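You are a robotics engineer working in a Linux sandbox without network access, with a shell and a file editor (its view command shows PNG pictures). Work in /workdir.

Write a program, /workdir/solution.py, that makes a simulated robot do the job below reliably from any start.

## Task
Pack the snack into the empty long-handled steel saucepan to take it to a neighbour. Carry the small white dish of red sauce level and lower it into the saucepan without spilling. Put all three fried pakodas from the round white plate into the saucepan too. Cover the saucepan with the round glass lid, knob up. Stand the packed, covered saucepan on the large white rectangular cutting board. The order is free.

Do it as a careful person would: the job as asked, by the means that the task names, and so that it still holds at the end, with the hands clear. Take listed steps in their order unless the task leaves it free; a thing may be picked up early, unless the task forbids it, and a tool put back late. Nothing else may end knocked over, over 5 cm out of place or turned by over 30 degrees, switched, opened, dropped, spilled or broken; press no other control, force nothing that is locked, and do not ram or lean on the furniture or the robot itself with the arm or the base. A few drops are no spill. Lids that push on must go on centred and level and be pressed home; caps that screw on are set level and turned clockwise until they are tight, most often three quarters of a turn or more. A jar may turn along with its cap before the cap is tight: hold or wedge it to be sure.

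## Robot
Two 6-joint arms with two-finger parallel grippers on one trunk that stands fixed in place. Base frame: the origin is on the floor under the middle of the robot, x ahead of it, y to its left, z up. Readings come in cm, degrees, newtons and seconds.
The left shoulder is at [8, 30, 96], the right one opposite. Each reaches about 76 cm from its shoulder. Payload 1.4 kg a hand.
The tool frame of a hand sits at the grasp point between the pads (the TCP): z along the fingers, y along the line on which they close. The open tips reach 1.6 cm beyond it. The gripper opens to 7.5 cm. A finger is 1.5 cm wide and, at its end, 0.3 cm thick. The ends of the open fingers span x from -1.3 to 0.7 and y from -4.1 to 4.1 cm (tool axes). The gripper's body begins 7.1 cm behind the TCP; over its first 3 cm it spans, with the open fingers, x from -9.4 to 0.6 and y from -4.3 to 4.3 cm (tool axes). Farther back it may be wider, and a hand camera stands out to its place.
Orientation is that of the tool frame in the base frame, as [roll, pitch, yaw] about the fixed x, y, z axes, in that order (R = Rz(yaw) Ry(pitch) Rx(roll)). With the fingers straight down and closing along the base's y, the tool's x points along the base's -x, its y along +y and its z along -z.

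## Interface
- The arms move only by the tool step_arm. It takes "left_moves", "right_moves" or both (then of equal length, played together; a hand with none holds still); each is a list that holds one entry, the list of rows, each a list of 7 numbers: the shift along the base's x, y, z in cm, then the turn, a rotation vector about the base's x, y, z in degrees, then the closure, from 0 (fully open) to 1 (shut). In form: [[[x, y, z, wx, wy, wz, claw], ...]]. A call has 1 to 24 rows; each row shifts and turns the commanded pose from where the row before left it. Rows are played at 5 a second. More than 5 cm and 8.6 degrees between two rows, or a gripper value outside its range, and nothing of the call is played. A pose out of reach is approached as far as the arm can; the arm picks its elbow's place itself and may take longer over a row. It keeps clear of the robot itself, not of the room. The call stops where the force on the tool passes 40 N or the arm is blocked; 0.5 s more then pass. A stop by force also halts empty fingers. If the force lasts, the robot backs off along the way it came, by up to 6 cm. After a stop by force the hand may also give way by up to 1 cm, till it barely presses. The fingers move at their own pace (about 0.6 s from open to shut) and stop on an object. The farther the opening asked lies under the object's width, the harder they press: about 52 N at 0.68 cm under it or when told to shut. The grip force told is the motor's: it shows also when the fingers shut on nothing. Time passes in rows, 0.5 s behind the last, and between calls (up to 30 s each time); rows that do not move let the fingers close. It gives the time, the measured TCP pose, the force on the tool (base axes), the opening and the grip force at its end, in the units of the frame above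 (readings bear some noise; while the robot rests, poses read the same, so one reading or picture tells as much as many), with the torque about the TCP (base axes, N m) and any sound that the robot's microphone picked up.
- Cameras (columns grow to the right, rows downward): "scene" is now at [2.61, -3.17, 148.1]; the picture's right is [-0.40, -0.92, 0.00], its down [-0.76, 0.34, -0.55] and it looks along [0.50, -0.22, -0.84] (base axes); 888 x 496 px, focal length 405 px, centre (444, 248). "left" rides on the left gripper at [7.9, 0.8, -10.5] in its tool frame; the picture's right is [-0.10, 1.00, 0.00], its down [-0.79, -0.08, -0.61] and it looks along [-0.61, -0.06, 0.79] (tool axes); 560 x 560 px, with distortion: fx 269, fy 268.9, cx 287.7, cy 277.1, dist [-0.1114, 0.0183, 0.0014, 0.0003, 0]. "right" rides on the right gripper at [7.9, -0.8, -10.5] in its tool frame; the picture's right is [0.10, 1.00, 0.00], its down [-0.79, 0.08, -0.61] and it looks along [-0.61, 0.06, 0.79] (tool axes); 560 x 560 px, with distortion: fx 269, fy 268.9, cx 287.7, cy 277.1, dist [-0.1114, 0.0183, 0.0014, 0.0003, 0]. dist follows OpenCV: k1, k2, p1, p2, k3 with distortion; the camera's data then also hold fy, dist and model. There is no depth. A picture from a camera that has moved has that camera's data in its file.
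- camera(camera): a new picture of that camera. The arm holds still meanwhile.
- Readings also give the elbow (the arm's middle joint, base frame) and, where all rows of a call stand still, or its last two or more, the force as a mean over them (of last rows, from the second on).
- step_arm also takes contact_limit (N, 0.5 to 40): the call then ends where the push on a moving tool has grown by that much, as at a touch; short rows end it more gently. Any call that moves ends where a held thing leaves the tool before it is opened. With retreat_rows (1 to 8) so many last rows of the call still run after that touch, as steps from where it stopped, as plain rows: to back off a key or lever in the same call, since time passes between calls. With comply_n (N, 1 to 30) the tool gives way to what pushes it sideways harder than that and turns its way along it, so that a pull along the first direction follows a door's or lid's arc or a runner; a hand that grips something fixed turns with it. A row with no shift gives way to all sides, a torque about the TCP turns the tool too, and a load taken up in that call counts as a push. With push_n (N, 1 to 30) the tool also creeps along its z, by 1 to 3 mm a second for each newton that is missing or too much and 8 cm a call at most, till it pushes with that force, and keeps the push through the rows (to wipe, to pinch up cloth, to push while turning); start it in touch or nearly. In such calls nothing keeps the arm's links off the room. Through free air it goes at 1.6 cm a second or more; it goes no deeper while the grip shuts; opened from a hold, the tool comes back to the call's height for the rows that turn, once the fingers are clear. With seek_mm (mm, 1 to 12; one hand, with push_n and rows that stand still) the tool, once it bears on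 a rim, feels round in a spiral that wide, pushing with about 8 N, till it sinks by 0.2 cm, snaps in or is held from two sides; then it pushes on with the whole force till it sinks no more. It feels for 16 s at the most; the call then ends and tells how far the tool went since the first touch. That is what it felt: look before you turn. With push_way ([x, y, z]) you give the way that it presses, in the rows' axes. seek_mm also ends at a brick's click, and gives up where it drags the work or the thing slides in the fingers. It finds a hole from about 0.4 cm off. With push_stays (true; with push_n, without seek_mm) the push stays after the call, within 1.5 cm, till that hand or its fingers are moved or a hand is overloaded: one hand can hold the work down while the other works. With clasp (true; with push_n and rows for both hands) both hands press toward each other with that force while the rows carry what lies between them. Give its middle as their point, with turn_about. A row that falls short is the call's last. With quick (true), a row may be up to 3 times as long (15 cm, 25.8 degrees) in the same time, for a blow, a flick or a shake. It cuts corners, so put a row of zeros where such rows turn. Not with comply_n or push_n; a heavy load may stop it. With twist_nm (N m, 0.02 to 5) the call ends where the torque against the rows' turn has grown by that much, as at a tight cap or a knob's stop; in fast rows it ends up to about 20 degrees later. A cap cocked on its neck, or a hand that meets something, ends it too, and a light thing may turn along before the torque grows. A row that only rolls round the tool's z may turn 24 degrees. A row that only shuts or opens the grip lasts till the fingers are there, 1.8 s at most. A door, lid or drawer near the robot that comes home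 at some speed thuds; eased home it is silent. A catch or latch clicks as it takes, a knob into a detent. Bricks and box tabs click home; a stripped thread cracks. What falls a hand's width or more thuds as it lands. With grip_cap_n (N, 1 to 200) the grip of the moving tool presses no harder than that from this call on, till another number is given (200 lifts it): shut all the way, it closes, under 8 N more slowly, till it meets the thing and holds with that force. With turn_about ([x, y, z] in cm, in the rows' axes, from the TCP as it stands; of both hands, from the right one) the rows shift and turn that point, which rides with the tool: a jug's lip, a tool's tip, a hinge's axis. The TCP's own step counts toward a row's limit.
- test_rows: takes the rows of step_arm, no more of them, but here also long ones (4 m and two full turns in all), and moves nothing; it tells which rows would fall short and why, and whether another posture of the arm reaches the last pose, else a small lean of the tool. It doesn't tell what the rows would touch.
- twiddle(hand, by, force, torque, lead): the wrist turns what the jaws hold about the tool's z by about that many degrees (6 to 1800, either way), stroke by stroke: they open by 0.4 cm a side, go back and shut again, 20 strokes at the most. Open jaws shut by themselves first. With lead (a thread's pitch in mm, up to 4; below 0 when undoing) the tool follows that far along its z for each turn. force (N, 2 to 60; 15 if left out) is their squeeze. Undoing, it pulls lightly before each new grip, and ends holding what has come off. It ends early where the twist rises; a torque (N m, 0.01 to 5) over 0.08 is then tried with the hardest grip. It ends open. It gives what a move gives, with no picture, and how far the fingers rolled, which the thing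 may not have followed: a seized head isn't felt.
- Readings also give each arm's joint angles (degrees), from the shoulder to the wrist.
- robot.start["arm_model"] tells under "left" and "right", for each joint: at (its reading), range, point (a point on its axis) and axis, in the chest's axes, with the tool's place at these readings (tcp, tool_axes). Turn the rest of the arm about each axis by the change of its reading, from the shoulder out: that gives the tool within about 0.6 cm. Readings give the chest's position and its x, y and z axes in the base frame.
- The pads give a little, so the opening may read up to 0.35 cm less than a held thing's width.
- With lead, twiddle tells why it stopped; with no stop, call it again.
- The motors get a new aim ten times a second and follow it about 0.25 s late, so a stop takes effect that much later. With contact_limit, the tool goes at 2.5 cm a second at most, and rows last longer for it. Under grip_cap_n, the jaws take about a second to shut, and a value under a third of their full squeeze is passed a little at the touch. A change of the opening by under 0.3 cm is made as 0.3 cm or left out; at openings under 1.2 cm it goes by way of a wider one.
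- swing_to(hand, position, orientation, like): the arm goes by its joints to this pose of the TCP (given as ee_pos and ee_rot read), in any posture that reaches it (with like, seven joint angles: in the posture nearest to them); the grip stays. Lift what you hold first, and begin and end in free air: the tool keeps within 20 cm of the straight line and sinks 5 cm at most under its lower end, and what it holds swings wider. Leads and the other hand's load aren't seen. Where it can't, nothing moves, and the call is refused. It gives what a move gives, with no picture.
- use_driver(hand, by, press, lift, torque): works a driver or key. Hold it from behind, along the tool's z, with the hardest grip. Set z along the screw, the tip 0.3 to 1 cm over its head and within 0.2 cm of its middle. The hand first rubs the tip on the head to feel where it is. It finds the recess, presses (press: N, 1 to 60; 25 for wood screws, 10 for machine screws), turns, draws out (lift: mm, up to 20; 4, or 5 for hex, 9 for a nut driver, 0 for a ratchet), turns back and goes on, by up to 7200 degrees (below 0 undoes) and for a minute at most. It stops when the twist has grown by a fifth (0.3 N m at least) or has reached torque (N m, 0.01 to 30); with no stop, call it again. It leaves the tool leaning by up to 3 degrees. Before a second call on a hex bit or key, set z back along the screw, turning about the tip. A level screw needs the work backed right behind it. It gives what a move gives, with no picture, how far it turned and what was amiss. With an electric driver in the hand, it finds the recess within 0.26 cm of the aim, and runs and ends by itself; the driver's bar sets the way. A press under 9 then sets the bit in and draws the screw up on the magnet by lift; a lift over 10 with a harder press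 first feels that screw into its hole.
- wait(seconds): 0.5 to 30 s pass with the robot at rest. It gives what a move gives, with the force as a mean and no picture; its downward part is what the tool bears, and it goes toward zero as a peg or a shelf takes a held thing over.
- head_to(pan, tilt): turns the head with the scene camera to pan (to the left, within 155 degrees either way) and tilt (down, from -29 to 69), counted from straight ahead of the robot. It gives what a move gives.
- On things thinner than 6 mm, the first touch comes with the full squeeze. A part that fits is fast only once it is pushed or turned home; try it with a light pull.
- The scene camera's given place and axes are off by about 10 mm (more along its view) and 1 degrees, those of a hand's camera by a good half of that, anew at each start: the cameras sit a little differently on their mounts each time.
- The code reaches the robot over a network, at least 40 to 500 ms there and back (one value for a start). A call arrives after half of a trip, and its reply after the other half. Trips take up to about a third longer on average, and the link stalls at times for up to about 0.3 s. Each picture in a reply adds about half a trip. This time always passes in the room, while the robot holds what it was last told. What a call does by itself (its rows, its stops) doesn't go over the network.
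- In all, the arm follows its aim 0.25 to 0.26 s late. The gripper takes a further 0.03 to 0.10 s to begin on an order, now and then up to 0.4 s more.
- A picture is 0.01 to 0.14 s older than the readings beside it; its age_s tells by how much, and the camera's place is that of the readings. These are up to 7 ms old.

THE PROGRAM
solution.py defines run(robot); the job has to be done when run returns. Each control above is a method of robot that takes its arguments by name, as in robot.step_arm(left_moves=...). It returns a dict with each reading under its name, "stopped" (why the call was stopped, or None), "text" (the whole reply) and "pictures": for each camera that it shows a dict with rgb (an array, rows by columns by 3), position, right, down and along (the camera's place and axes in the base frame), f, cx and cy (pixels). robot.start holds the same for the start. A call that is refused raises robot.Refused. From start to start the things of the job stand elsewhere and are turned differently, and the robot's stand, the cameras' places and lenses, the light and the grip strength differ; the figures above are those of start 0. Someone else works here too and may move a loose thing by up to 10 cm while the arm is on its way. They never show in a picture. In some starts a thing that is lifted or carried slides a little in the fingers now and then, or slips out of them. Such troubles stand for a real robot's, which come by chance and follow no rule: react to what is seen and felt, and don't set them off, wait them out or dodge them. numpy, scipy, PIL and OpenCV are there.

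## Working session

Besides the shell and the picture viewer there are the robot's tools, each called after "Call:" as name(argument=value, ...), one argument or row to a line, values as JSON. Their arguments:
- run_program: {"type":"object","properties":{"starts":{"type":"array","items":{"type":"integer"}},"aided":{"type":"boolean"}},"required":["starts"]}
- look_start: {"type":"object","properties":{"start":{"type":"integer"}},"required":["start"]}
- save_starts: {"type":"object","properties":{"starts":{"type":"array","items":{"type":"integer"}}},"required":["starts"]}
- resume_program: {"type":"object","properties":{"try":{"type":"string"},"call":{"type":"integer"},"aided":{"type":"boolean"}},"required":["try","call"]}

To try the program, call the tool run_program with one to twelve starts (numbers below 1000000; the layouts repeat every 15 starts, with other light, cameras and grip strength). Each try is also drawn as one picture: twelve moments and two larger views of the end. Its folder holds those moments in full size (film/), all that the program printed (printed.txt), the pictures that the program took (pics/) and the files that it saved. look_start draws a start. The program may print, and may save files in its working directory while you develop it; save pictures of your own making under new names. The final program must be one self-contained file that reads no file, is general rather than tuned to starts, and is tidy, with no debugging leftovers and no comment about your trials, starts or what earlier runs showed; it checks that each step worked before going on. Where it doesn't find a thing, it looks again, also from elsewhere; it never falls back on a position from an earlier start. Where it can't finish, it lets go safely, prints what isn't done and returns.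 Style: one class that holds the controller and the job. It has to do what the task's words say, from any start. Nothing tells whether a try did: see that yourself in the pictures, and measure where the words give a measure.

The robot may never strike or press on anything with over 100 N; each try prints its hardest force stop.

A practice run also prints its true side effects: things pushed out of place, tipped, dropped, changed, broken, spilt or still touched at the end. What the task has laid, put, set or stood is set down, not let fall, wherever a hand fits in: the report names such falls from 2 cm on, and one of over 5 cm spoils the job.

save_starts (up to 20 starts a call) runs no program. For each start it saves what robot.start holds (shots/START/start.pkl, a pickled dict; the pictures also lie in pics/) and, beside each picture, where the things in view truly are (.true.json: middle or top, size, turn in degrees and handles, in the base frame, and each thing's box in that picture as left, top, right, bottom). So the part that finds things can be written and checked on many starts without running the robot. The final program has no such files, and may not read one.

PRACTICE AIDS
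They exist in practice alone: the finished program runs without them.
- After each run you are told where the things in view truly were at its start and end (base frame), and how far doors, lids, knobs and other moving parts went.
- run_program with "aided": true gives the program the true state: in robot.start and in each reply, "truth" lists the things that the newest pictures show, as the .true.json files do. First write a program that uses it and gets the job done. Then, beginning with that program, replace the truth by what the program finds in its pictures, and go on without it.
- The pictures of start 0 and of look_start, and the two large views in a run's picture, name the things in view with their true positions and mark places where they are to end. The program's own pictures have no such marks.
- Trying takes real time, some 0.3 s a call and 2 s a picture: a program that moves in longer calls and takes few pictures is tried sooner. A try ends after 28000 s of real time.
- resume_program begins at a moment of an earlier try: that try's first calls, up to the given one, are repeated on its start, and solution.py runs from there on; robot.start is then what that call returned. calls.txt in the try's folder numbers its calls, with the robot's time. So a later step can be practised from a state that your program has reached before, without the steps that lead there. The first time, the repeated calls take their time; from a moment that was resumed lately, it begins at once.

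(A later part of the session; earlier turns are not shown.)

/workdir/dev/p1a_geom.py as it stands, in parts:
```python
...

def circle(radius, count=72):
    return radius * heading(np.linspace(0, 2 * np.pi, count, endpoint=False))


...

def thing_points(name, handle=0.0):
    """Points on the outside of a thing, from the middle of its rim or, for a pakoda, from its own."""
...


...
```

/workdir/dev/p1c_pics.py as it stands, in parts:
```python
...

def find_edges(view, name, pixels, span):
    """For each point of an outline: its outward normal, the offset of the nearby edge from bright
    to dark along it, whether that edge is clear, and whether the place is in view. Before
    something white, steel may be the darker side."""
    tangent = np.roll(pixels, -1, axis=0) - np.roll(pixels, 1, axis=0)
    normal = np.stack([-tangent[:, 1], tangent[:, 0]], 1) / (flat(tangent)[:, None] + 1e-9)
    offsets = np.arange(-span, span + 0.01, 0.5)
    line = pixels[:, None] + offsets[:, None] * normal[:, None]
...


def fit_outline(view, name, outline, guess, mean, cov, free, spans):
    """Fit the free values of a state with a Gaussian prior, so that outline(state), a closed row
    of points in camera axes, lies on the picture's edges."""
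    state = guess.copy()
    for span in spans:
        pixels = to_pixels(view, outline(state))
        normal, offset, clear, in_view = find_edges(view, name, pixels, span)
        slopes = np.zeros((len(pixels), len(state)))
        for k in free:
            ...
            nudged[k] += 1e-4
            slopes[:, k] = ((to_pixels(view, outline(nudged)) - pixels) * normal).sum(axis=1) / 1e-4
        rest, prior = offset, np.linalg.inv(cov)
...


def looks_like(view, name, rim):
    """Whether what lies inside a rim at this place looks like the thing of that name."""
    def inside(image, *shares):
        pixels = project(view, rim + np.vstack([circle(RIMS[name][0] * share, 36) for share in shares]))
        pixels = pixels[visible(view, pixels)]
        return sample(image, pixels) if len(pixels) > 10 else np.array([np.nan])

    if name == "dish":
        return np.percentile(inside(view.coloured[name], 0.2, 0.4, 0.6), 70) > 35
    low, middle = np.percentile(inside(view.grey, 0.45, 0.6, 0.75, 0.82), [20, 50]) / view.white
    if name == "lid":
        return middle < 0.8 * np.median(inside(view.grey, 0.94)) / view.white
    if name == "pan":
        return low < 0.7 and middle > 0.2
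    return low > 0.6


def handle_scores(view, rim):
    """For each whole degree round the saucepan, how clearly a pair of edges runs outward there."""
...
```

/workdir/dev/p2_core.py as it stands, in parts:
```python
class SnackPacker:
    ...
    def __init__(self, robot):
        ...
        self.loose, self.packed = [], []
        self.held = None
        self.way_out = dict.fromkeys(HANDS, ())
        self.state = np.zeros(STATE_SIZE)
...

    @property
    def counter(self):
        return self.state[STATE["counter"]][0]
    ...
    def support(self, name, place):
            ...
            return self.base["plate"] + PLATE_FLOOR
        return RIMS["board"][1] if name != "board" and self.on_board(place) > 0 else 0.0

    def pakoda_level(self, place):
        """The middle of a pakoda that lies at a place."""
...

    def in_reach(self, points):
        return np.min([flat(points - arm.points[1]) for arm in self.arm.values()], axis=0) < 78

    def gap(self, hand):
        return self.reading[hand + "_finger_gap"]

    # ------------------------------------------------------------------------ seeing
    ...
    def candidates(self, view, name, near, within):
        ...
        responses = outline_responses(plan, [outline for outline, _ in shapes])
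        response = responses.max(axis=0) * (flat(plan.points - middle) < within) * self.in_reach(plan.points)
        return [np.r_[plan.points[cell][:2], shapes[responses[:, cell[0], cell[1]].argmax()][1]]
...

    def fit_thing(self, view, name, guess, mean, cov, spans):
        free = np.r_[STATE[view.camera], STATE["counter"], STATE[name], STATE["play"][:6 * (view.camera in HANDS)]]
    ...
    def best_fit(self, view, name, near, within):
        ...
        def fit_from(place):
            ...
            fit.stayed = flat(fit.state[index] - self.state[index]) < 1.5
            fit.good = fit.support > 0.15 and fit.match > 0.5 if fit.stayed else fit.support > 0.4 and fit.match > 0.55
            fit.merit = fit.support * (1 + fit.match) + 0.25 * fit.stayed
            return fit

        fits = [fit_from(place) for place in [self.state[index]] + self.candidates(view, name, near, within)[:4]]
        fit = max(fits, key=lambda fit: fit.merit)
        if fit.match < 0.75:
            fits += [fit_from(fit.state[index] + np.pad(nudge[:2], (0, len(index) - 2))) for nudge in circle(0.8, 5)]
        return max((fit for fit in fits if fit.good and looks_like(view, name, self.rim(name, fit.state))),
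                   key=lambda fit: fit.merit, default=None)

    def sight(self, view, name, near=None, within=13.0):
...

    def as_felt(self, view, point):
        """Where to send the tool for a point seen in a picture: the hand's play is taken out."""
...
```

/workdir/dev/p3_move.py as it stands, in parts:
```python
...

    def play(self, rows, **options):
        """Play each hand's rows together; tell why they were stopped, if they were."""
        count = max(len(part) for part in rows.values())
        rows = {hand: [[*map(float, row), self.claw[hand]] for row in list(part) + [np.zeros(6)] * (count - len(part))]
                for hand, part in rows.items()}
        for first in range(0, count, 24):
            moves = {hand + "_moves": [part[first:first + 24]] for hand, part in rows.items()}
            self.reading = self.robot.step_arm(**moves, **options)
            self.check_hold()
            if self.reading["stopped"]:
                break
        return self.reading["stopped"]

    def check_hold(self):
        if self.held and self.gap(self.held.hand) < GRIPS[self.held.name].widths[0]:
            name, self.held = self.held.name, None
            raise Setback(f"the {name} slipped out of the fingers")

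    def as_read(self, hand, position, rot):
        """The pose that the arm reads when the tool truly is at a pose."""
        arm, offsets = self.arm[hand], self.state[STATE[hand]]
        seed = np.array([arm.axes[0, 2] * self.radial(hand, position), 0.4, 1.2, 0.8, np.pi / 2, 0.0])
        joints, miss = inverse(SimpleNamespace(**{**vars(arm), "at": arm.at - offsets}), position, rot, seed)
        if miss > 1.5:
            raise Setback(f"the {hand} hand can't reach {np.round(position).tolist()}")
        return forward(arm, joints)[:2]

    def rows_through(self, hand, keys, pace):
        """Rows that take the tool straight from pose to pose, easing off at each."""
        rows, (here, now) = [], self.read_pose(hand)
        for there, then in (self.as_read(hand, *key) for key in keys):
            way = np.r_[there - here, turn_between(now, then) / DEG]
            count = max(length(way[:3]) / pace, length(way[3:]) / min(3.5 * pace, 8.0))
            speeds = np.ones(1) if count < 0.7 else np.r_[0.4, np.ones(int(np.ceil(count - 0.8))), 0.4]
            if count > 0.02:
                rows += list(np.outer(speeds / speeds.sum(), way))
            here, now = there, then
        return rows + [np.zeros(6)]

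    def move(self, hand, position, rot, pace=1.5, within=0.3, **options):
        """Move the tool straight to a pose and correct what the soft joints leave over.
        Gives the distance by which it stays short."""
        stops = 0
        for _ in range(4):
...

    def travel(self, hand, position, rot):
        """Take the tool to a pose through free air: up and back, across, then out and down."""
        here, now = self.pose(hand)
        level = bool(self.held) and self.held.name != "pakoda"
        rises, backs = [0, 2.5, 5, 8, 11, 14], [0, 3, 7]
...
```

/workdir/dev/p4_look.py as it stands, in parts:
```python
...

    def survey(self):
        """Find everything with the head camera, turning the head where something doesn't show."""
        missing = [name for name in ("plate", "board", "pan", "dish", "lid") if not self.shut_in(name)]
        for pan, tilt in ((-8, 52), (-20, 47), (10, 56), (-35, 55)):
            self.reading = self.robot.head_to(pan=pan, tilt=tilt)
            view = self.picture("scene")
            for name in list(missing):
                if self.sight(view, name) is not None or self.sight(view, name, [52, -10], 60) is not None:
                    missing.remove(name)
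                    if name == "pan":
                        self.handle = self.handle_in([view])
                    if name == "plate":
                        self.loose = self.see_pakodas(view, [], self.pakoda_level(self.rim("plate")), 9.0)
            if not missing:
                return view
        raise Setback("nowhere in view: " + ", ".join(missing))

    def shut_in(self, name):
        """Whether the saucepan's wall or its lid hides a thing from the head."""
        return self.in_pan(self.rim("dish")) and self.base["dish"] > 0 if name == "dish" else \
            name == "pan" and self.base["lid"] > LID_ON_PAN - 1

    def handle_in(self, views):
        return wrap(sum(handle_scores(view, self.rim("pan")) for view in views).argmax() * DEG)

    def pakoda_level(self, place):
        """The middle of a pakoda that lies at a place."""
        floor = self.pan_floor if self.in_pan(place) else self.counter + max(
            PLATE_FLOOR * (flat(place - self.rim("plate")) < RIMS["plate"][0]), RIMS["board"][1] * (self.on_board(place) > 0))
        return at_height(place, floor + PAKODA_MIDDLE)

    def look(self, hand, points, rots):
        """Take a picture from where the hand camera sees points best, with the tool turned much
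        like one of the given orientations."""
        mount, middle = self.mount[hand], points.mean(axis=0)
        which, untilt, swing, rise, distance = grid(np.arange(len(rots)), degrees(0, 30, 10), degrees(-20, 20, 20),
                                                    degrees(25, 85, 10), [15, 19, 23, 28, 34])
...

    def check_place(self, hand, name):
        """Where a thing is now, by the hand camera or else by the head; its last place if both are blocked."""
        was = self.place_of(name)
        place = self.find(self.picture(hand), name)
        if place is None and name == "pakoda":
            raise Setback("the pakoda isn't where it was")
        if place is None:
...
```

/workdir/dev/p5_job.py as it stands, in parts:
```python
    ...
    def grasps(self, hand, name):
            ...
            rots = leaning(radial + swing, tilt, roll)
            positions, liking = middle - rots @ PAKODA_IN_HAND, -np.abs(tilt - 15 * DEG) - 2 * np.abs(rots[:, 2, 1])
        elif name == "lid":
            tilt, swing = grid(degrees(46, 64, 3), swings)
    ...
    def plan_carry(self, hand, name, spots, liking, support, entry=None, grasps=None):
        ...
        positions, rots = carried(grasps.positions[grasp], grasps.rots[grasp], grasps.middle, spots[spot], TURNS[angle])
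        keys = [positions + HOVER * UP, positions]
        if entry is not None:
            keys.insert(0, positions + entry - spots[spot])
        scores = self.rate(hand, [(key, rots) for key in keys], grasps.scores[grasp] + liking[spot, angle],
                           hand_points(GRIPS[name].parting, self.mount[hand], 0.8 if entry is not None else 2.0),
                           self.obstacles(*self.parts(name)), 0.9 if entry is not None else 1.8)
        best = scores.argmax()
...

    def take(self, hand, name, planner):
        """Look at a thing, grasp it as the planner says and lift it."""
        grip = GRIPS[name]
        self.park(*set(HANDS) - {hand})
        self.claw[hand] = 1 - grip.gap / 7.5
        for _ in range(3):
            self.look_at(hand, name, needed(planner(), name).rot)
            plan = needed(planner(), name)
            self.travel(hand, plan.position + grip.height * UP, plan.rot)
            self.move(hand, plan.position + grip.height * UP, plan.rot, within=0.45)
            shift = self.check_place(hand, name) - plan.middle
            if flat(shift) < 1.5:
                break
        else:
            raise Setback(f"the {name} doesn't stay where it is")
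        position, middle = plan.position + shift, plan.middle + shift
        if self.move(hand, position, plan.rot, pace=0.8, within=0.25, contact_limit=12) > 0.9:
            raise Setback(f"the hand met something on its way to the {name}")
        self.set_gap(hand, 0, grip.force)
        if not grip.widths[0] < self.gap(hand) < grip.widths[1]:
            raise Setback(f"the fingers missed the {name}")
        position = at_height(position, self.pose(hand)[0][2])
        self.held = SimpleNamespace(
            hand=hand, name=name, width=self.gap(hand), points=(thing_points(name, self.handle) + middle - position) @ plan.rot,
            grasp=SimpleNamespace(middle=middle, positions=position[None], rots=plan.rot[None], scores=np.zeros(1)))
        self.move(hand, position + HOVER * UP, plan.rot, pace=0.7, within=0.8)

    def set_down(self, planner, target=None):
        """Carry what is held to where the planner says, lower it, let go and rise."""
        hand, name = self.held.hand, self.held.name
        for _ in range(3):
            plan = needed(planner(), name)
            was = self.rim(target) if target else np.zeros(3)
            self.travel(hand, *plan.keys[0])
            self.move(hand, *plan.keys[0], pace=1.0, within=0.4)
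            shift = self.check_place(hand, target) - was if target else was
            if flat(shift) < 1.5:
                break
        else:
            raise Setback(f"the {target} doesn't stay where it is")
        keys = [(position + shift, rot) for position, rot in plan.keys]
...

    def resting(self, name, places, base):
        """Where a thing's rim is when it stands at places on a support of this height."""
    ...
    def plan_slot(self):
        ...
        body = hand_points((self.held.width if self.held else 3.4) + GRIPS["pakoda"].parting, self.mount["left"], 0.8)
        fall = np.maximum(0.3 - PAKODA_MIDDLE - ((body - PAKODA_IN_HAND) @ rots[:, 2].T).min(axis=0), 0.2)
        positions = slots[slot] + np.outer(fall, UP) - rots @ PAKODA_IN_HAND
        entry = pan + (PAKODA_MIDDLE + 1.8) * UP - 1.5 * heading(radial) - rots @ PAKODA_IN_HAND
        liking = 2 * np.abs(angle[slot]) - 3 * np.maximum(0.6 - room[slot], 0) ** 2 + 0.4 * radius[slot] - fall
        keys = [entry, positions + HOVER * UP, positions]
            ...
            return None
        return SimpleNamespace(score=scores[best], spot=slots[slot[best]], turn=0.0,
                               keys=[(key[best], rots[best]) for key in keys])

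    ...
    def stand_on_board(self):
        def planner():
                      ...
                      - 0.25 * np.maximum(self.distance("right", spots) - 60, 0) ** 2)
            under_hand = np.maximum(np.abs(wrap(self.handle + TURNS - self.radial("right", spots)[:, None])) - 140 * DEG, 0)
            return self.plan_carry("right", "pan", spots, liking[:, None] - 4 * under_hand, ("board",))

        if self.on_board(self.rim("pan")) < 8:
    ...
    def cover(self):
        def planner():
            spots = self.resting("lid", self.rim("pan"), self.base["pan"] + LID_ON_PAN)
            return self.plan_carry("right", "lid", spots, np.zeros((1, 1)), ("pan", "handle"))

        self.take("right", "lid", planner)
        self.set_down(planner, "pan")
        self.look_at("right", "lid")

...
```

View /workdir/pics/v.png

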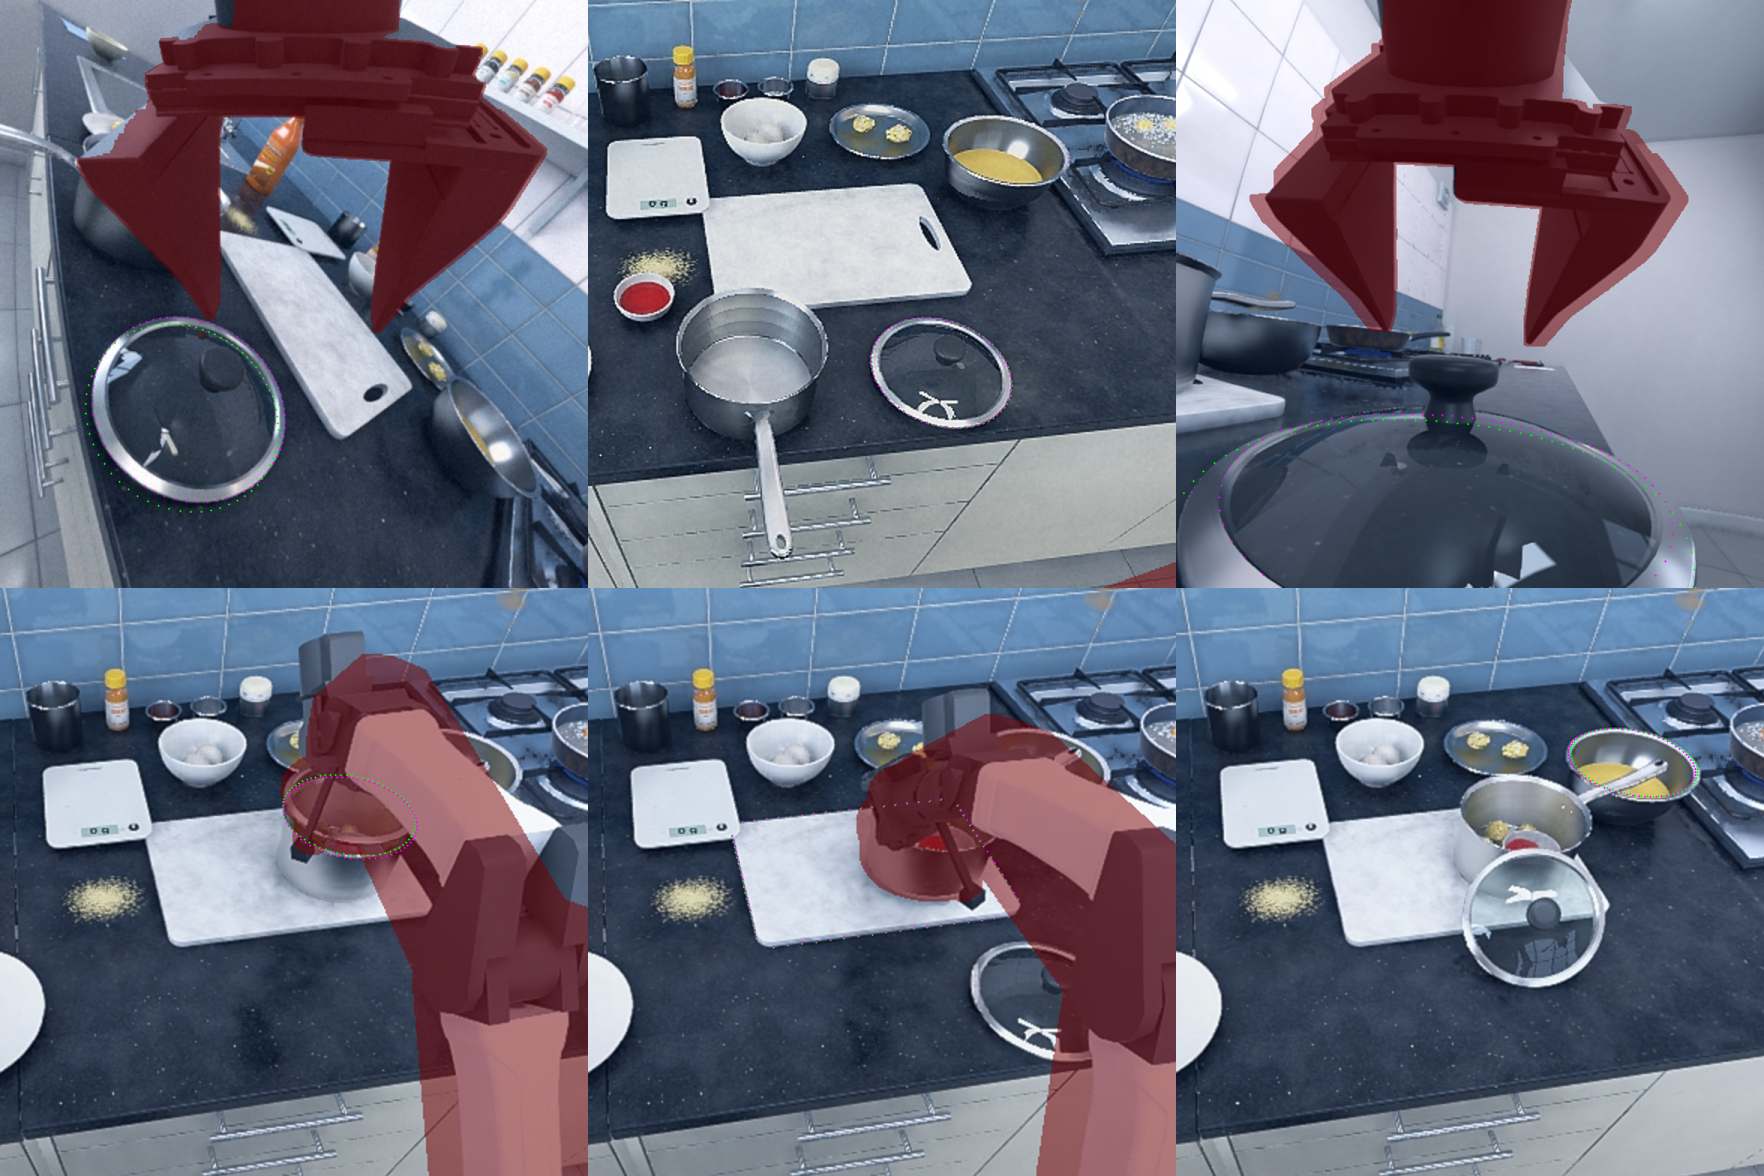

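```bash
cd /workdir/dev; cat > ed.py <<'EOF'
def sub(f,a,b,n=1):
    s=open(f).read();assert s.count(a)>=1,(f,a);assert n==0 or s.count(a)==n,(f,a,s.count(a));open(f,'w').write(s.replace(a,b))
def block(f,start,end,new):
    s=open(f).read();i=s.index(start);j=s.index(end,i) if end else len(s);open(f,'w').write(s[:i]+new+s[j:])
G,P,C,M,L,J='p1a_geom.py','p1c_pics.py','p2_core.py','p3_move.py','p4_look.py','p5_job.py'
EOF
python3 - <<'EOF'
from ed import *
sub(P,'''def find_edges(view, name, pixels, span):
    """For each point of an outline: its outward normal, the offset of the nearby edge from bright
    to dark along it, whether that edge is clear, and whether the place is in view. Before
    something white, steel may be the darker side."""
    tangent = np.roll(pixels, -1, axis=0) - np.roll(pixels, 1, axis=0)
    normal = np.stack([-tangent[:, 1], tangent[:, 0]], 1) / (flat(tangent)[:, None] + 1e-9)
''','''def find_edges(view, name, pixels, units, span):
    """For each point of an outline: its outward normal, as long as its unit, the offset of the
    nearby edge from bright to dark along it, whether that edge is clear, and whether the place
    is in view. Before something white, steel may be the darker side."""
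    tangent = np.roll(pixels, -1, axis=0) - np.roll(pixels, 1, axis=0)
    normal = np.stack([-tangent[:, 1], tangent[:, 0]], 1) * (units / (flat(tangent) + 1e-9))[:, None]
''')
sub(P,'''    of points in camera axes, lies on the picture's edges."""''','''    of points in camera axes, lies on the picture's edges. Offsets count in pixels or, close to
    the camera, in larger units."""''')
sub(P,'''        pixels = to_pixels(view, outline(state))
        normal, offset, clear, in_view = find_edges(view, name, pixels, span)
''','''        points = outline(state)
        pixels, units = to_pixels(view, points), np.clip(20 / length(points), 1, 2.5)
        normal, offset, clear, in_view = find_edges(view, name, pixels, units, span)
''')
sub(P,"* normal).sum(axis=1) / 1e-4","* normal).sum(axis=1) / units ** 2 / 1e-4")
block(P,"def looks_like","def handle_scores",'''def looks_like(view, name, rim):
    """Whether what lies inside a rim at this place looks like the thing of that name."""
    def inside(image, *shares, rise=0.0):
        pixels = project(view, rim + rise * UP + np.vstack([circle(RIMS[name][0] * share, 36) for share in shares]))
        pixels = pixels[visible(view, pixels)]
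        return sample(image, pixels) if len(pixels) > 10 else np.array([np.nan])

    if name == "dish":
        return np.percentile(inside(view.coloured[name], 0.2, 0.4, 0.6), 70) > 35
    if name == "lid":
        return np.median(inside(view.grey, 0.05, 0.1, rise=KNOB_OVER_RIM)) < 0.45 * view.white
    low, middle = np.percentile(inside(view.grey, 0.45, 0.6, 0.75, 0.82), [20, 50]) / view.white
    if name == "pan":
        return low < 0.7 and middle > 0.2 and np.percentile(inside(view.coloured["pakoda"], 0.3, 0.6, 0.8), 70) < 2 * BATTER
    return low > 0.6


''')
sub(C,'''            fit.good = fit.support > 0.15 and fit.match > 0.5 if fit.stayed else fit.support > 0.4 and fit.match > 0.55
            fit.merit = fit.support * (1 + fit.match) + 0.25 * fit.stayed
            return fit
''','''            fit.merit = fit.support * (1 + fit.match) + 0.25 * fit.stayed
            return fit

        def good(fit):
            if fit.stayed:
                return fit.support > 0.11 and fit.match > max(0.5, 0.95 - 1.5 * fit.support)
            position, axes = self.camera_pose(view, fit.state)
            fitted = SimpleNamespace(**{**vars(view), "position": position, "axes": axes})
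            return fit.support > 0.4 and fit.match > 0.55 and looks_like(fitted, name, self.rim(name, fit.state))
''')
sub(C,'''        return max((fit for fit in fits if fit.good and looks_like(view, name, self.rim(name, fit.state))),
                   key=lambda fit: fit.merit, default=None)''','''        return max(filter(good, fits), key=lambda fit: fit.merit, default=None)''')
EOF
cat > t_sight.py <<'EOF'
# regression of sight() on all logged pictures, also with the prior shifted: python3 t_sight.py MODE RUN:START ...
exec(open('off.py').read())
import time
def wanted(run):
    out={};cur=None
    for l in open(V.folder(run)+'/out.txt'):
        w=l.split()
        if w[:1]==['pic']: cur=int(w[1])
        elif w[:1]==['seen'] or w[:2]==['NOT','SEEN']:
            n=w[1] if w[0]=='seen' else w[2]
            if ' true ' not in l: continue
            t=np.array(l.split('true [')[1].split(']')[0].split(),float);e=np.array(l.split('err [')[1].split(']')[0].split(),float)
            out.setdefault(cur,{}).setdefault(n,(w[0]=='seen',t,e))
    return out
rng=np.random.default_rng(0)
for run in sys.argv[2:]:
    D=V.load(run);t0=time.time();cnt=0
    for i,W in wanted(run).items():
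        if i<9: continue
        b,v=at(D,i);tag=D['log'][i]['tag']
        for k,(n,(seen,t,e)) in enumerate(W.items()):
            p0=b.rim(n)
            if flat(p0-t)>2: continue
            if sys.argv[1]=='shift':
                if k or 'survey' in tag: continue
                sh=heading(rng.uniform(0,6.28))[:2]*rng.uniform(2,10);b.state[STATE[n][:2]]+=sh
            f=b.best_fit(v,n,b.rim(n),13);r=b.sight(v,n);cnt+=1
            if r is None or flat(r[:2]-t[:2]-(e if seen and flat(e)<1.3 else (p0-t)[:2]))>.4 or f.match<.6:
                print(run,i,D['log'][i]['cam'],tag[-28:],n,'old',seen,e,'prior',(p0-t)[:2],sh if sys.argv[1]=='shift' else '','new',None if r is None else f'{(r-t)[:2]} {f.support:.2f} {f.match:.2f}')
    print(run,cnt,'sights',time.time()-t0)
EOF
python3 t_sight.py same 11:0 11:4 11:9 | grep -v "survey dish" & python3 t_sight.py shift 11:0 11:4 11:9 > /tmp/shift.txt; wait; cat /tmp/shift.txt
```

```text
11:0 55 sights 35.889442443847656
11:4 42 right stand_on_board/take/look_at dish old True [0.59 0.3 ] prior [ 0.45 -0.08]  new [0.59 0.3 ] 0.58 0.58
11:4 44 right n_board/set_down/check_place board old False [ 0.08 -0.17] prior [ 0.08 -0.17]  new None
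11:4 48 right cover/take/check_place lid old False [ 0.12 -0.14] prior [ 0.12 -0.14]  new [ 0.45 -1.62] 0.44 0.52
11:4 55 right cover/look_at board old False [ 0.14 -0.24] prior [ 0.14 -0.24]  new [0.27 0.23] 0.67 0.67
11:4 75 sights 49.934752464294434
11:9 60 sights 32.85316467285156
11:0 12 right calibrate/look_at lid old True [0.15 0.03] prior [-0.74 -0.15] [-6.15 -4.85] new [ 0.56 -0.06] 0.86 0.86
11:0 19 right ng_pan_near/take/check_place pan old True [-1.03 -0.15] prior [-1.1  -0.13] [-1.65  5.12] new [-1.57 -0.52] 0.61 0.92
11:0 28 left pack_pakodas/look_into_pan pan old False [-1.08  0.19] prior [-1.08  0.18] [-1.94 -4.73] new None
11:0 36 left pack_pakodas/look_into_pan pan old False [-1.14  0.22] prior [-1.13  0.22] [ 4.44 -1.97] new None
11:0 21 sights 26.79833459854126
11:4 9 left calibrate/look_at plate old True [ 0.1  -0.32] prior [-1.58 -0.2 ] [-3.91 -2.62] new [ 0.49 -0.09] 1.00 1.00
11:4 44 right n_board/set_down/check_place board old False [ 0.08 -0.17] prior [ 0.08 -0.17] [ 9.59 -1.17] new None
11:4 46 right stand_on_board/look_at pan old True [ 0.02 -0.19] prior [-0.45  0.11] [ 6.59 -5.49] new [  8.37 -20.52] 0.93 0.93
11:4 48 right cover/take/check_place lid old False [ 0.12 -0.14] prior [ 0.12 -0.14] [ 2.98 -8.9 ] new None
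11:4 49 scene cover/take/check_place lid old True [ 0.14 -0.11] prior [ 0.12 -0.14] [-0.63  6.28] new None
11:4 50 right cover/set_down/check_place pan old False [-0.05 -0.09] prior [-0.05 -0.1 ] [-8.84  3.34] new None
11:4 51 scene cover/set_down/check_place pan old True [-11.1    2.21] prior [-0.05 -0.1 ] [7.6  1.98] new None
11:4 34 sights 30.3814959526062
11:9 10 left calibrate/look_at plate old True [ 0.24 -0.35] prior [ 0.48 -0.18] [-0.41 -2.09] new [ 0.03 -1.7 ] 1.00 1.00
11:9 12 right calibrate/look_at lid old True [ 0.08 -0.15] prior [ 0.25 -0.23] [ 2.28 -1.1 ] new [-0.12  0.25] 0.92 0.92
11:9 14 right calibrate/look_at pan old False [-0.24 -0.32] prior [-0.23 -0.32] [-3.03  4.52] new None
11:9 27 sights 25.269288539886475
```

```bash
cd /workdir/dev; python3 - <<'EOF'
from ed import *
block(C,"    def fit_thing(self","    def as_felt",'''    def fit_thing(self, view, name, guess, mean, cov, spans=None):
        spans = spans or ((6, 4, 3, 2) if view.camera == "scene" else (12, 8, 5, 3, 3))
        free = np.r_[STATE[view.camera], STATE["counter"], STATE[name], STATE["play"][:6 * (view.camera in HANDS)]]
        return fit_outline(view, name, lambda state: self.outline(view, name, state), guess, mean, cov, free, spans)

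    def search(self, view, name, near, within):
        """The best fit of a thing's outline anywhere near a place in a picture, or None."""
        index = STATE[name]
        loose = self.cov.copy()
        loose[index, :] = loose[:, index] = 0
        loose[index, index] = 100.0

        def fit_from(place):
            guess = self.state.copy()
            guess[index] = place
            return self.fit_thing(view, name, guess, guess, loose)

        def good(fit):
            position, axes = self.camera_pose(view, fit.state)
            fitted = SimpleNamespace(**{**vars(view), "position": position, "axes": axes})
            return fit.support > 0.4 and fit.match > 0.58 and looks_like(fitted, name, self.rim(name, fit.state))

        fits = [fit_from(place) for place in self.candidates(view, name, near, within)[:4]]
        best = max(fits, key=lambda fit: fit.support, default=None)
        if best and best.match < 0.8:
            fits += [fit_from(best.state[index] + np.pad(nudge[:2], (0, len(index) - 2))) for nudge in circle(0.8, 5)]
        return max(filter(good, fits), key=lambda fit: fit.support, default=None)

    def sight(self, view, name, near=None, within=13.0):
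        """Find a thing in a picture and update all estimates with it. At the place where the
        thing was, a part of its outline will do; elsewhere most of it has to show.

        Gives the middle of its rim as it lies relative to that camera, or None if it isn't seen.
        """
        index, was = STATE[name], self.rim(name)
        cov = self.cov.copy()
        cov[index[:2], index[:2]] += 0.1 ** 2
        fit, moved = self.fit_thing(view, name, self.state, self.state, cov), False
        if not self.known(name) or fit.match < 0.8 or fit.support < 0.5:
            other = self.search(view, name, was if near is None else near, within)
            if other and not (self.known(name) and other.support < fit.support + 0.1 and fit.match > 0.6):
                jump = other.state[index] - self.state[index]
                moved = flat(jump) > 3 or jump @ np.linalg.solve((other.cov + cov)[np.ix_(index, index)], jump) > 3 * len(index)
                fit = other if moved else self.fit_thing(view, name, other.state, self.state, cov, (3, 3))
            elif not self.known(name) or fit.support < 0.11 or fit.match < max(0.45, 0.9 - 1.5 * fit.support):
                return None
            elif fit.support < 0.33 or fit.match < 0.55:
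                return was
        self.state, self.cov = fit.state, fit.cov
        if moved:
            self.note_move(name, was, self.rim(name))
        view.position, view.axes = self.camera_pose(view, self.state)
        return self.as_felt(view, self.rim(name))

''')
sub(C,'''    def in_reach(self, points):
        return np.min([flat(points - arm.points[1]) for arm in self.arm.values()], axis=0) < 78
''','''    def in_reach(self, points):
        """Whether points lie in the arms' reach and not among the things behind the board's middle."""
        behind = ((points - self.rim("board")) @ self.board_axes()[0] > 2) & (self.on_board(points) < -1)
        near = np.min([flat(points - arm.points[1]) for arm in self.arm.values()], axis=0) < 78
        return near & ~(behind & self.known("board"))
''')
sub(C,'''    @property
    def counter(self):''','''    def known(self, name):
        return bool(self.cov[STATE[name][0], STATE[name][0]] < 10 ** 2)

    @property
    def counter(self):''')
sub(C,"* self.in_reach(plan.points)","* (self.in_reach(plan.points) | (name == \"board\"))")
sub(C,'''        return RIMS["board"][1] if name != "board" and self.on_board(place) > 0 else 0.0''','''        return RIMS["board"][1] if name != "board" and self.known("board") and self.on_board(place) > 0 else 0.0''')
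sub('t_sight.py',"f=b.best_fit(v,n,b.rim(n),13);r=b.sight(v,n);cnt+=1","fits=[];ft=b.fit_thing;b.fit_thing=lambda *a:(fits.append(ft(*a)),fits[-1])[1];r=b.sight(v,n);cnt+=1;f=next((f for f in fits if f.state is b.state),fits[0]);del b.fit_thing")
sub('t_sight.py',"None if r is None else f'{(r-t)[:2]} {f.support:.2f} {f.match:.2f}'","None if r is None else (r-t)[:2],f'{f.support:.2f} {f.match:.2f}'")
EOF
python3 t_sight.py same 11:0 11:4 11:9 | grep -v "survey dish" & python3 t_sight.py shift 11:0 11:4 11:9 > /tmp/shift.txt; wait; cat /tmp/shift.txt
```

```text
11:0 55 sights 7.5597522258758545
11:4 42 right stand_on_board/take/look_at dish old True [0.59 0.3 ] prior [ 0.45 -0.08]  new [0.59 0.3 ] 0.60 0.60
11:4 48 right cover/take/check_place lid old False [ 0.12 -0.14] prior [ 0.12 -0.14]  new [ 0.12 -0.14] 0.35 0.47
11:4 50 right cover/set_down/check_place pan old False [-0.05 -0.09] prior [-0.05 -0.1 ]  new None 0.03 0.22
11:4 51 scene cover/set_down/check_place pan old True [-11.1    2.21] prior [-0.05 -0.1 ]  new None 0.07 0.50
11:4 55 right cover/look_at board old False [ 0.14 -0.24] prior [ 0.14 -0.24]  new [0.27 0.23] 0.67 0.67
11:4 75 sights 19.958014965057373
11:9 60 sights 8.371164321899414
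11:0 12 right calibrate/look_at lid old True [0.15 0.03] prior [-0.74 -0.15] [-6.15 -4.85] new [ 0.56 -0.06] 0.86 0.86
11:0 19 right ng_pan_near/take/check_place pan old True [-1.03 -0.15] prior [-1.1  -0.13] [-1.65  5.12] new [-1.57 -0.52] 0.61 0.92
11:0 21 sights 15.291180849075317
11:4 9 left calibrate/look_at plate old True [ 0.1  -0.32] prior [-1.58 -0.2 ] [-3.91 -2.62] new [ 0.49 -0.09] 1.00 1.00
11:4 44 right n_board/set_down/check_place board old False [ 0.08 -0.17] prior [ 0.08 -0.17] [ 9.59 -1.17] new None 0.03 0.07
11:4 48 right cover/take/check_place lid old False [ 0.12 -0.14] prior [ 0.12 -0.14] [ 2.98 -8.9 ] new None 0.18 0.18
11:4 49 scene cover/take/check_place lid old True [ 0.14 -0.11] prior [ 0.12 -0.14] [-0.63  6.28] new None 0.01 0.02
11:4 50 right cover/set_down/check_place pan old False [-0.05 -0.09] prior [-0.05 -0.1 ] [-8.84  3.34] new None 0.01 0.17
11:4 51 scene cover/set_down/check_place pan old True [-11.1    2.21] prior [-0.05 -0.1 ] [7.6  1.98] new None 0.03 0.07
11:4 34 sights 22.24119734764099
11:9 9 left calibrate/look_at plate old True [ 0.44 -0.16] prior [ 0.78 -1.38] [-1.68 -1.46] new [-0.03 -0.49] 1.00 1.00
11:9 10 left calibrate/look_at plate old True [ 0.24 -0.35] prior [ 0.48 -0.18] [-0.41 -2.09] new [ 0.03 -1.69] 1.00 1.00
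11:9 12 right calibrate/look_at lid old True [ 0.08 -0.15] prior [ 0.25 -0.23] [ 2.28 -1.1 ] new [-0.12  0.25] 0.92 0.92
11:9 14 right calibrate/look_at pan old False [-0.24 -0.32] prior [-0.23 -0.32] [-3.03  4.52] new None 0.22 0.22
11:9 27 sights 14.062135696411133
```

```bash
cd /workdir/dev; python3 - <<'EOF'
from ed import *
block(M,"    def play(self","    def as_read",'''    def play(self, rows, **options):
        """Play each hand's rows together; tell why they were stopped, if they were."""
        count = max(len(part) for part in rows.values())
        rows = {hand: [[*map(float, row), self.claw[hand]] for row in list(part) + [np.zeros(6)] * (count - len(part))]
                for hand, part in rows.items()}
        for first in range(0, count, 24):
            moves = {hand + "_moves": [part[first:first + 24]] for hand, part in rows.items()}
            self.reading = self.robot.step_arm(**moves, **options)
            if self.held:
                self.follow_hold(rows.get(self.held.hand, [])[first:first + 24])
            if self.reading["stopped"]:
                break
        return self.reading["stopped"]

    def follow_hold(self, rows):
        """Keep track of the pose commanded to the loaded hand, and notice if the load is gone."""
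        held, stopped = self.held, self.reading["stopped"] or ""
        for row in np.array(rows):
            held.aim = held.aim[0] + row[:3], turn(row[3:6] * DEG) @ held.aim[1]
        if stopped:
            held.aim = self.read_pose(held.hand)
        if self.gap(held.hand) < GRIPS[held.name].widths[0] or "left the tool" in stopped:
            self.note_release()
            raise Setback(f"the {held.name} slipped out of the fingers")

    def note_release(self):
        """What was held now lies below where the hand had it."""
        held, self.held = self.held, None
        tcp, tool = self.pose(held.hand)
        place = tcp + tool @ held.middle
        angle = turn_between(held.grasp.rots[0], tool)[2]
        self.note_move(held.name, held.grasp.middle, place, angle)
        if held.name != "pakoda":
            self.forget(held.name, 0.6)

''')
block(M,"    def rows_through","    def travel",'''    def rows_through(self, hand, keys, pace):
        """Rows that take the tool straight from pose to pose, easing off at each."""
        poses = [self.read_pose(hand)] + [self.as_read(hand, *key) for key in keys]
        return [row for start, end in zip(poses, poses[1:]) for row in straight_rows(start, end, pace)] + [np.zeros(6)]

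    def move(self, hand, position, rot, pace=1.5, within=0.3):
        """Move the tool straight to a pose and correct what the soft joints leave over.
        Gives the distance by which it stays short."""
        for _ in range(4):
            stopped = self.play({hand: self.rows_through(hand, [(position, rot)], pace)})
            tcp, tool = self.pose(hand)
            if stopped or max(length(position - tcp), 0.2 * length(turn_between(tool, rot)) / DEG) < within:
                break
        return length(position - tcp)

''')
sub(G,'''def circle(radius, count=72):''','''def straight_rows(start, end, pace):
    """Rows of shifts and turns (degrees) from one pose to another, slower at both ends."""
    way = np.r_[end[0] - start[0], turn_between(start[1], end[1]) / DEG]
    count = max(length(way[:3]) / pace, length(way[3:]) / min(3.5 * pace, 8.0))
    speeds = np.ones(1) if count < 0.7 else np.r_[0.4, np.ones(int(np.ceil(count - 0.8))), 0.4]
    return list(np.outer(speeds / speeds.sum(), way)) if count > 0.02 else []


def circle(radius, count=72):''')
sub(M,'''        here, now = self.pose(hand)
        level =''','''        self.withdraw(hand)
        here, now = self.pose(hand)
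        level =''')
sub(M,'''    def travel(self''','''    def withdraw(self, hand):
        """Leave a narrow place by the way on which the hand came in."""
        keys, self.way_out[hand] = self.way_out[hand], ()
        if keys:
            self.play({hand: self.rows_through(hand, keys, 1.2)})

    def travel(self''')

block(L,"    def survey","    def handle_in",'''    def survey(self):
        """Find everything with the head camera, turning the head where something doesn't show."""
        missing = ["board", "plate", "pan", "dish", "lid"]
        for pan, tilt in ((-8, 52), (-20, 47), (10, 56), (-35, 55)):
            if (pan, tilt) != self.head:
                self.head, self.reading = (pan, tilt), self.robot.head_to(pan=pan, tilt=tilt)
            view = self.picture("scene")
            for name in list(missing):
                if self.shut_in(name) or self.sight_anywhere(view, name):
                    missing.remove(name)
                    if name == "pan" and not self.shut_in(name):
                        self.handle = self.handle_in([view])
                    if name == "plate":
                        self.loose = self.see_pakodas(view, [], self.pakoda_level(self.rim("plate")), 9.0)
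            if not missing:
                return view
        raise Setback("nowhere in view: " + ", ".join(missing))

    def sight_anywhere(self, view, name):
        """Look for a thing near its last place, then all over the counter, then on the saucepan."""
        if self.known(name) and self.sight(view, name) is not None:
            return True
        last = self.base[name]
        for self.base[name] in (0.0, self.base["pan"] + LID_ON_PAN)[:1 + (name == "lid")]:
            if self.sight(view, name, np.array([52.0, -10.0]), 60) is not None:
                return True
        self.base[name] = last
        return False

    def shut_in(self, name):
        """Whether the saucepan's wall or its lid hides a thing from the head."""
        if name == "dish":
            return self.known(name) and self.in_pan(self.rim(name))
        return name == "pan" and self.base["lid"] >= LID_ON_PAN

''')
block(L,"    def pakoda_level","    def look(self","")
block(L,"    def check_place",None,'''    def check_place(self, hand, name):
        """Where a thing is now, by the hand camera or else by the head; None if neither shows it."""
        place = self.find(self.picture(hand), name)
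        return self.find(self.picture("scene"), name) if place is None and name != "pakoda" else place

''')
sub(C,"        self.held = None\n        self.way_out","        self.held = self.head = None\n        self.way_out")

sub(J,'''            positions, liking = middle - rots @ PAKODA_IN_HAND, -np.abs(tilt - 15 * DEG) - 2 * np.abs(rots[:, 2, 1])
''','''            rise = fingertip_rise(hand_points(GRIPS[name].gap, self.mount[hand], 2.0), rots, 0.1)
            positions = middle - rots @ PAKODA_IN_HAND + np.outer(rise, UP)
            liking = -np.abs(tilt - 10 * DEG) - 2 * np.abs(rots[:, 2, 1]) - 2 * rise
''')
sub(J,'''        fall = np.maximum(0.3 - PAKODA_MIDDLE - ((body - PAKODA_IN_HAND) @ rots[:, 2].T).min(axis=0), 0.2)
        positions = slots[slot] + np.outer(fall, UP) - rots @ PAKODA_IN_HAND
        entry = pan + (PAKODA_MIDDLE + 1.8) * UP - 1.5 * heading(radial) - rots @ PAKODA_IN_HAND
''','''        fall = np.maximum(fingertip_rise(body, rots, 0.2), 0.2)
        positions = slots[slot] + np.outer(fall, UP) - rots @ PAKODA_IN_HAND
        entry = pan + (PAKODA_MIDDLE + 2.0) * UP - 1.5 * heading(radial) - rots @ PAKODA_IN_HAND
''')
sub(G,'''def thing_points(''','''def fingertip_rise(points, rots, margin):
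    """How much higher than usual a hand must be at a pakoda to keep a margin over the floor."""
    return np.maximum(margin - PAKODA_MIDDLE - ((points - PAKODA_IN_HAND) @ rots[:, 2].T).min(axis=0), 0)


def thing_points(''')
block(J,"    def take(self","    def resting",'''    def take(self, hand, name, planner):
        """Look at a thing, grasp it as the planner says and lift it."""
        grip = GRIPS[name]
        self.park(*set(HANDS) - {hand})
        self.claw[hand] = 1 - grip.gap / 7.5
        for attempt in range(4):
            was = self.place_of(name)
            self.look_at(hand, name, needed(planner(), name).rot)
            plan = needed(planner(), name)
            above = plan.position + grip.height * UP, plan.rot
            self.travel(hand, *above)
            self.move(hand, *above, within=0.45)
            place = self.check_place(hand, name)
            if place is None and attempt and flat(plan.middle - was) < 1:
                place = plan.middle
            if place is not None and flat(place - plan.middle) < 1.5:
                break
        else:
            raise Setback(f"the {name} doesn't stay where it is")
        position = plan.position + place - plan.middle
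        self.way_out[hand] = [above]
        if self.move(hand, position, plan.rot, pace=0.9, within=0.25) > 0.9:
            raise Setback(f"the hand met something on its way to the {name}")
        height, aim = self.pose(hand)[0][2], self.read_pose(hand)
        self.set_gap(hand, 0, grip.force)
        if not grip.widths[0] < self.gap(hand) < grip.widths[1]:
            self.set_gap(hand, grip.gap)
            raise Setback(f"the fingers missed the {name}")
        position, self.way_out[hand] = at_height(position, height), ()
        middle = (place - position) @ plan.rot
        self.held = SimpleNamespace(
            hand=hand, name=name, width=self.gap(hand), aim=aim, middle=middle,
            points=middle + thing_points(name, self.handle) @ plan.rot,
            grasp=SimpleNamespace(middle=place, positions=position[None], rots=plan.rot[None], scores=np.zeros(1)))
        self.move(hand, position + HOVER * UP, plan.rot, pace=0.8, within=0.8)

    def set_down(self, planner, target=None):
        """Carry what is held to where the planner says, lower it, let go and rise."""
        hand, name = self.held.hand, self.held.name
        steady = False
        for _ in range(4):
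            plan = needed(planner(), name)
            self.travel(hand, *plan.keys[0])
            self.move(hand, *plan.keys[0], pace=1.0, within=0.4)
            was = self.rim(target or name)
            place = self.check_place(hand, target) if target else was
            if place is None and steady:
                place = was
            if place is None:
                self.travel(hand, *self.over_start())
                if self.sight(self.picture("scene"), target) is None:
                    raise Setback(f"the {target} isn't where it was")
                steady = flat(self.rim(target) - was) < 1
            elif flat(place - was) < 1.5:
                break
        else:
            raise Setback(f"the {target} doesn't stay where it is")
        keys = [(position + place - was, rot) for position, rot in plan.keys]
        for count, key in enumerate(keys[1:]):
            self.way_out[hand] = keys[count::-1]
            short = self.move(hand, *key, pace=1.0) if name == "pakoda" or key is not keys[-1] else self.land(*key)
            if short > 1.2:
                raise Setback(f"the {name} met something on its way down")
        self.let_go()
        self.withdraw(hand)

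    def over_start(self):
        """The pose in which the loaded hand was just after lifting."""
        return self.held.grasp.positions[0] + HOVER * UP, self.held.grasp.rots[0]

    def land(self, position, rot):
        """Lower what is held to a pose and hand its weight over to what lies below, so that the
        soft arm neither presses nor springs back on letting go. Gives how far it stays above."""
        hand = self.held.hand
        self.play({hand: self.rows_through(hand, [(position, rot)], 0.7)})
        goal = self.as_read(hand, position, rot)
        for _ in range(3):
            before = self.read_pose(hand)[0][2]
            eased = at_height(goal[0], before - 0.3), goal[1]
            self.play({hand: straight_rows(self.held.aim, eased, 0.8) + [np.zeros(6)]})
            if before - self.read_pose(hand)[0][2] < 0.4:
                return self.pose(hand)[0][2] - position[2]
            if self.pose(hand)[0][2] < position[2] - 2:
                break
        raise Setback(f"nothing bears the {self.held.name}")

    def let_go(self):
        hand, name = self.held.hand, self.held.name
        self.note_release()
        self.set_gap(hand, self.gap(hand) + GRIPS[name].parting)

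''')
sub(J,'''            return self.plan_carry("right", "lid", spots, np.zeros((1, 1)), ("pan", "handle"))

        self.take("right", "lid", planner)
        self.set_down(planner, "pan")
        self.look_at("right", "lid")
''','''            return self.plan_carry("right", "lid", spots, np.zeros((1, 1)), ("pan", "handle"), spots[0] + 5 * UP)

        self.take("right", "lid", planner)
        self.set_down(planner, "pan")
        self.look_at("right", "lid")
        if flat(self.rim("lid") - self.rim("pan")) > 1.2:
            raise Setback("the lid doesn't sit in the middle")
''')
sub(J,'''hand_points(GRIPS[name].parting, self.mount[hand], 0.8 if entry is not None else 2.0),
                           self.obstacles(*self.parts(name)), 0.9 if entry is not None else 1.8)''','''hand_points(GRIPS[name].parting, self.mount[hand], 0.8 if tight else 2.0),
                           self.obstacles(*self.parts(name)), 0.9 if tight else 1.8)''')
sub(J,'''        keys = [positions + HOVER * UP, positions]
        if entry''','''        keys, tight = [positions + HOVER * UP, positions], name == "dish" and "pan" in support
        if entry''')
sub(J,'''            under_hand = np.maximum(np.abs(wrap(self.handle + TURNS - self.radial("right", spots)[:, None])) - 140 * DEG, 0)
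            return self.plan_carry("right", "pan", spots, liking[:, None] - 4 * under_hand, ("board",))
''','''            handles = self.handle + TURNS
            under_hand = np.maximum(np.abs(wrap(handles - self.radial("right", spots)[:, None])) - 140 * DEG, 0)
            overhang = np.maximum(4.5 - self.on_board(spots[:, None] + RIMS["pan"][0] * heading(handles)), 0)
            return self.plan_carry("right", "pan", spots, liking[:, None] - 4 * under_hand - 0.3 * overhang ** 2, ("board",))
''')
block(J,"    def recover(self",None,'''    def put_back(self):
        """Set down what is held where it was taken."""
        if self.held:
            keys = [self.over_start(), (self.held.grasp.positions[0], self.held.grasp.rots[0])]
            self.set_down(lambda: SimpleNamespace(keys=keys))

    def recover(self):
        """Put back what is held, clear the view and look at everything anew."""
        self.put_back()
        self.park(*HANDS)
        self.survey()

    def do_job(self):
        steps = [self.survey, self.calibrate, self.pack_pakodas, self.pack_dish, self.stand_on_board, self.cover]
        self.prepare()
        setbacks = 0
        while steps and setbacks < 5:
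            try:
                if setbacks:
                    self.recover()
                while steps:
                    steps[0]()
                    steps.pop(0)
            except Setback as setback:
                print("Setback:", setback)
                setbacks += 1
        self.put_back()
        self.park(*HANDS)

''')
sub(J,"return SimpleNamespace(score=scores[best], spot=slots[slot[best]], turn=0.0,\n                               keys","return SimpleNamespace(score=scores[best], spot=slots[slot[best]], turn=0.0, keys")
sub('sim.py',"def feel_support(s,*a): pass","def land(s,p,R): s.move(s.held.hand,p,R);return 0")
EOF
python3 sim.py "[0,2]" & python3 sim.py "[4,13]" > /tmp/b.txt; wait; cat /tmp/b.txt
```

```text
0 d52.7 hd172.0 T0 calls1 elbow91 cpu0
2 d50.1 hd-101.0 T0 calls1 elbow91 cpu0
4 d52.5 hd0.0 T0 calls1 elbow91 cpu0
13 d51.2 hd176.0 T0 calls1 elbow91 cpu0Traceback (most recent call last):
  File "/workdir/dev/sim.py", line 67, in <module>
    try: b.do_job()
         ~~~~~~~~^^
  File "<string>", line 1454, in do_job
  File "/workdir/dev/sim.py", line 33, in prepare
    s.move_both({h:(at_height(s.pose(h)[0],102),s.pose(h)[1]) for h in HANDS});s.move_both({h:s.park_pose(h) for h in HANDS})
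    ~~~~~~~~~~~^^^^^^^^^^^^^^^^^^^^^^^^^^^^^^^^^^^^^^^^^^^^^^^^^^^^^^^^^^^^^^^
  File "<string>", line 1020, in move_both
  File "<string>", line 932, in play
  File "/workdir/dev/sim.py", line 18, in step_arm
    p,R,_=forward(b.arm[h],q);J=np.zeros(7);J[JOINTS]=q/DEG;g=7.5*(1-rows[-1,6])
    ^^^^^
ValueError: too many values to unpack (expected 3)
Traceback (most recent call last):
  File "/workdir/dev/sim.py", line 67, in <module>
    try: b.do_job()
         ~~~~~~~~^^
  File "<string>", line 1454, in do_job
  File "/workdir/dev/sim.py", line 33, in prepare
    s.move_both({h:(at_height(s.pose(h)[0],102),s.pose(h)[1]) for h in HANDS});s.move_both({h:s.park_pose(h) for h in HANDS})
    ~~~~~~~~~~~^^^^^^^^^^^^^^^^^^^^^^^^^^^^^^^^^^^^^^^^^^^^^^^^^^^^^^^^^^^^^^^
  File "<string>", line 1020, in move_both
  File "<string>", line 932, in play
  File "/workdir/dev/sim.py", line 18, in step_arm
    p,R,_=forward(b.arm[h],q);J=np.zeros(7);J[JOINTS]=q/DEG;g=7.5*(1-rows[-1,6])
    ^^^^^
ValueError: too many values to unpack (expected 3)
Traceback (most recent call last):
  File "/workdir/dev/sim.py", line 67, in <module>
    try: b.do_job()
         ~~~~~~~~^^
  File "<string>", line 1454, in do_job
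  File "/workdir/dev/sim.py", line 33, in prepare
    s.move_both({h:(at_height(s.pose(h)[0],102),s.pose(h)[1]) for h in HANDS});s.move_both({h:s.park_pose(h) for h in HANDS})
    ~~~~~~~~~~~^^^^^^^^^^^^^^^^^^^^^^^^^^^^^^^^^^^^^^^^^^^^^^^^^^^^^^^^^^^^^^^
  File "<string>", line 1020, in move_both
  File "<string>", line 932, in play
  File "/workdir/dev/sim.py", line 18, in step_arm
    p,R,_=forward(b.arm[h],q);J=np.zeros(7);J[JOINTS]=q/DEG;g=7.5*(1-rows[-1,6])
    ^^^^^
ValueError: too many values to unpack (expected 3)
Traceback (most recent call last):
  File "/workdir/dev/sim.py", line 67, in <module>
    try: b.do_job()
         ~~~~~~~~^^
  File "<string>", line 1454, in do_job
  File "/workdir/dev/sim.py", line 33, in prepare
    s.move_both({h:(at_height(s.pose(h)[0],102),s.pose(h)[1]) for h in HANDS});s.move_both({h:s.park_pose(h) for h in HANDS})
    ~~~~~~~~~~~^^^^^^^^^^^^^^^^^^^^^^^^^^^^^^^^^^^^^^^^^^^^^^^^^^^^^^^^^^^^^^^
  File "<string>", line 1020, in move_both
  File "<string>", line 932, in play
  File "/workdir/dev/sim.py", line 18, in step_arm
    p,R,_=forward(b.arm[h],q);J=np.zeros(7);J[JOINTS]=q/DEG;g=7.5*(1-rows[-1,6])
    ^^^^^
ValueError: too many values to unpack (expected 3)
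```

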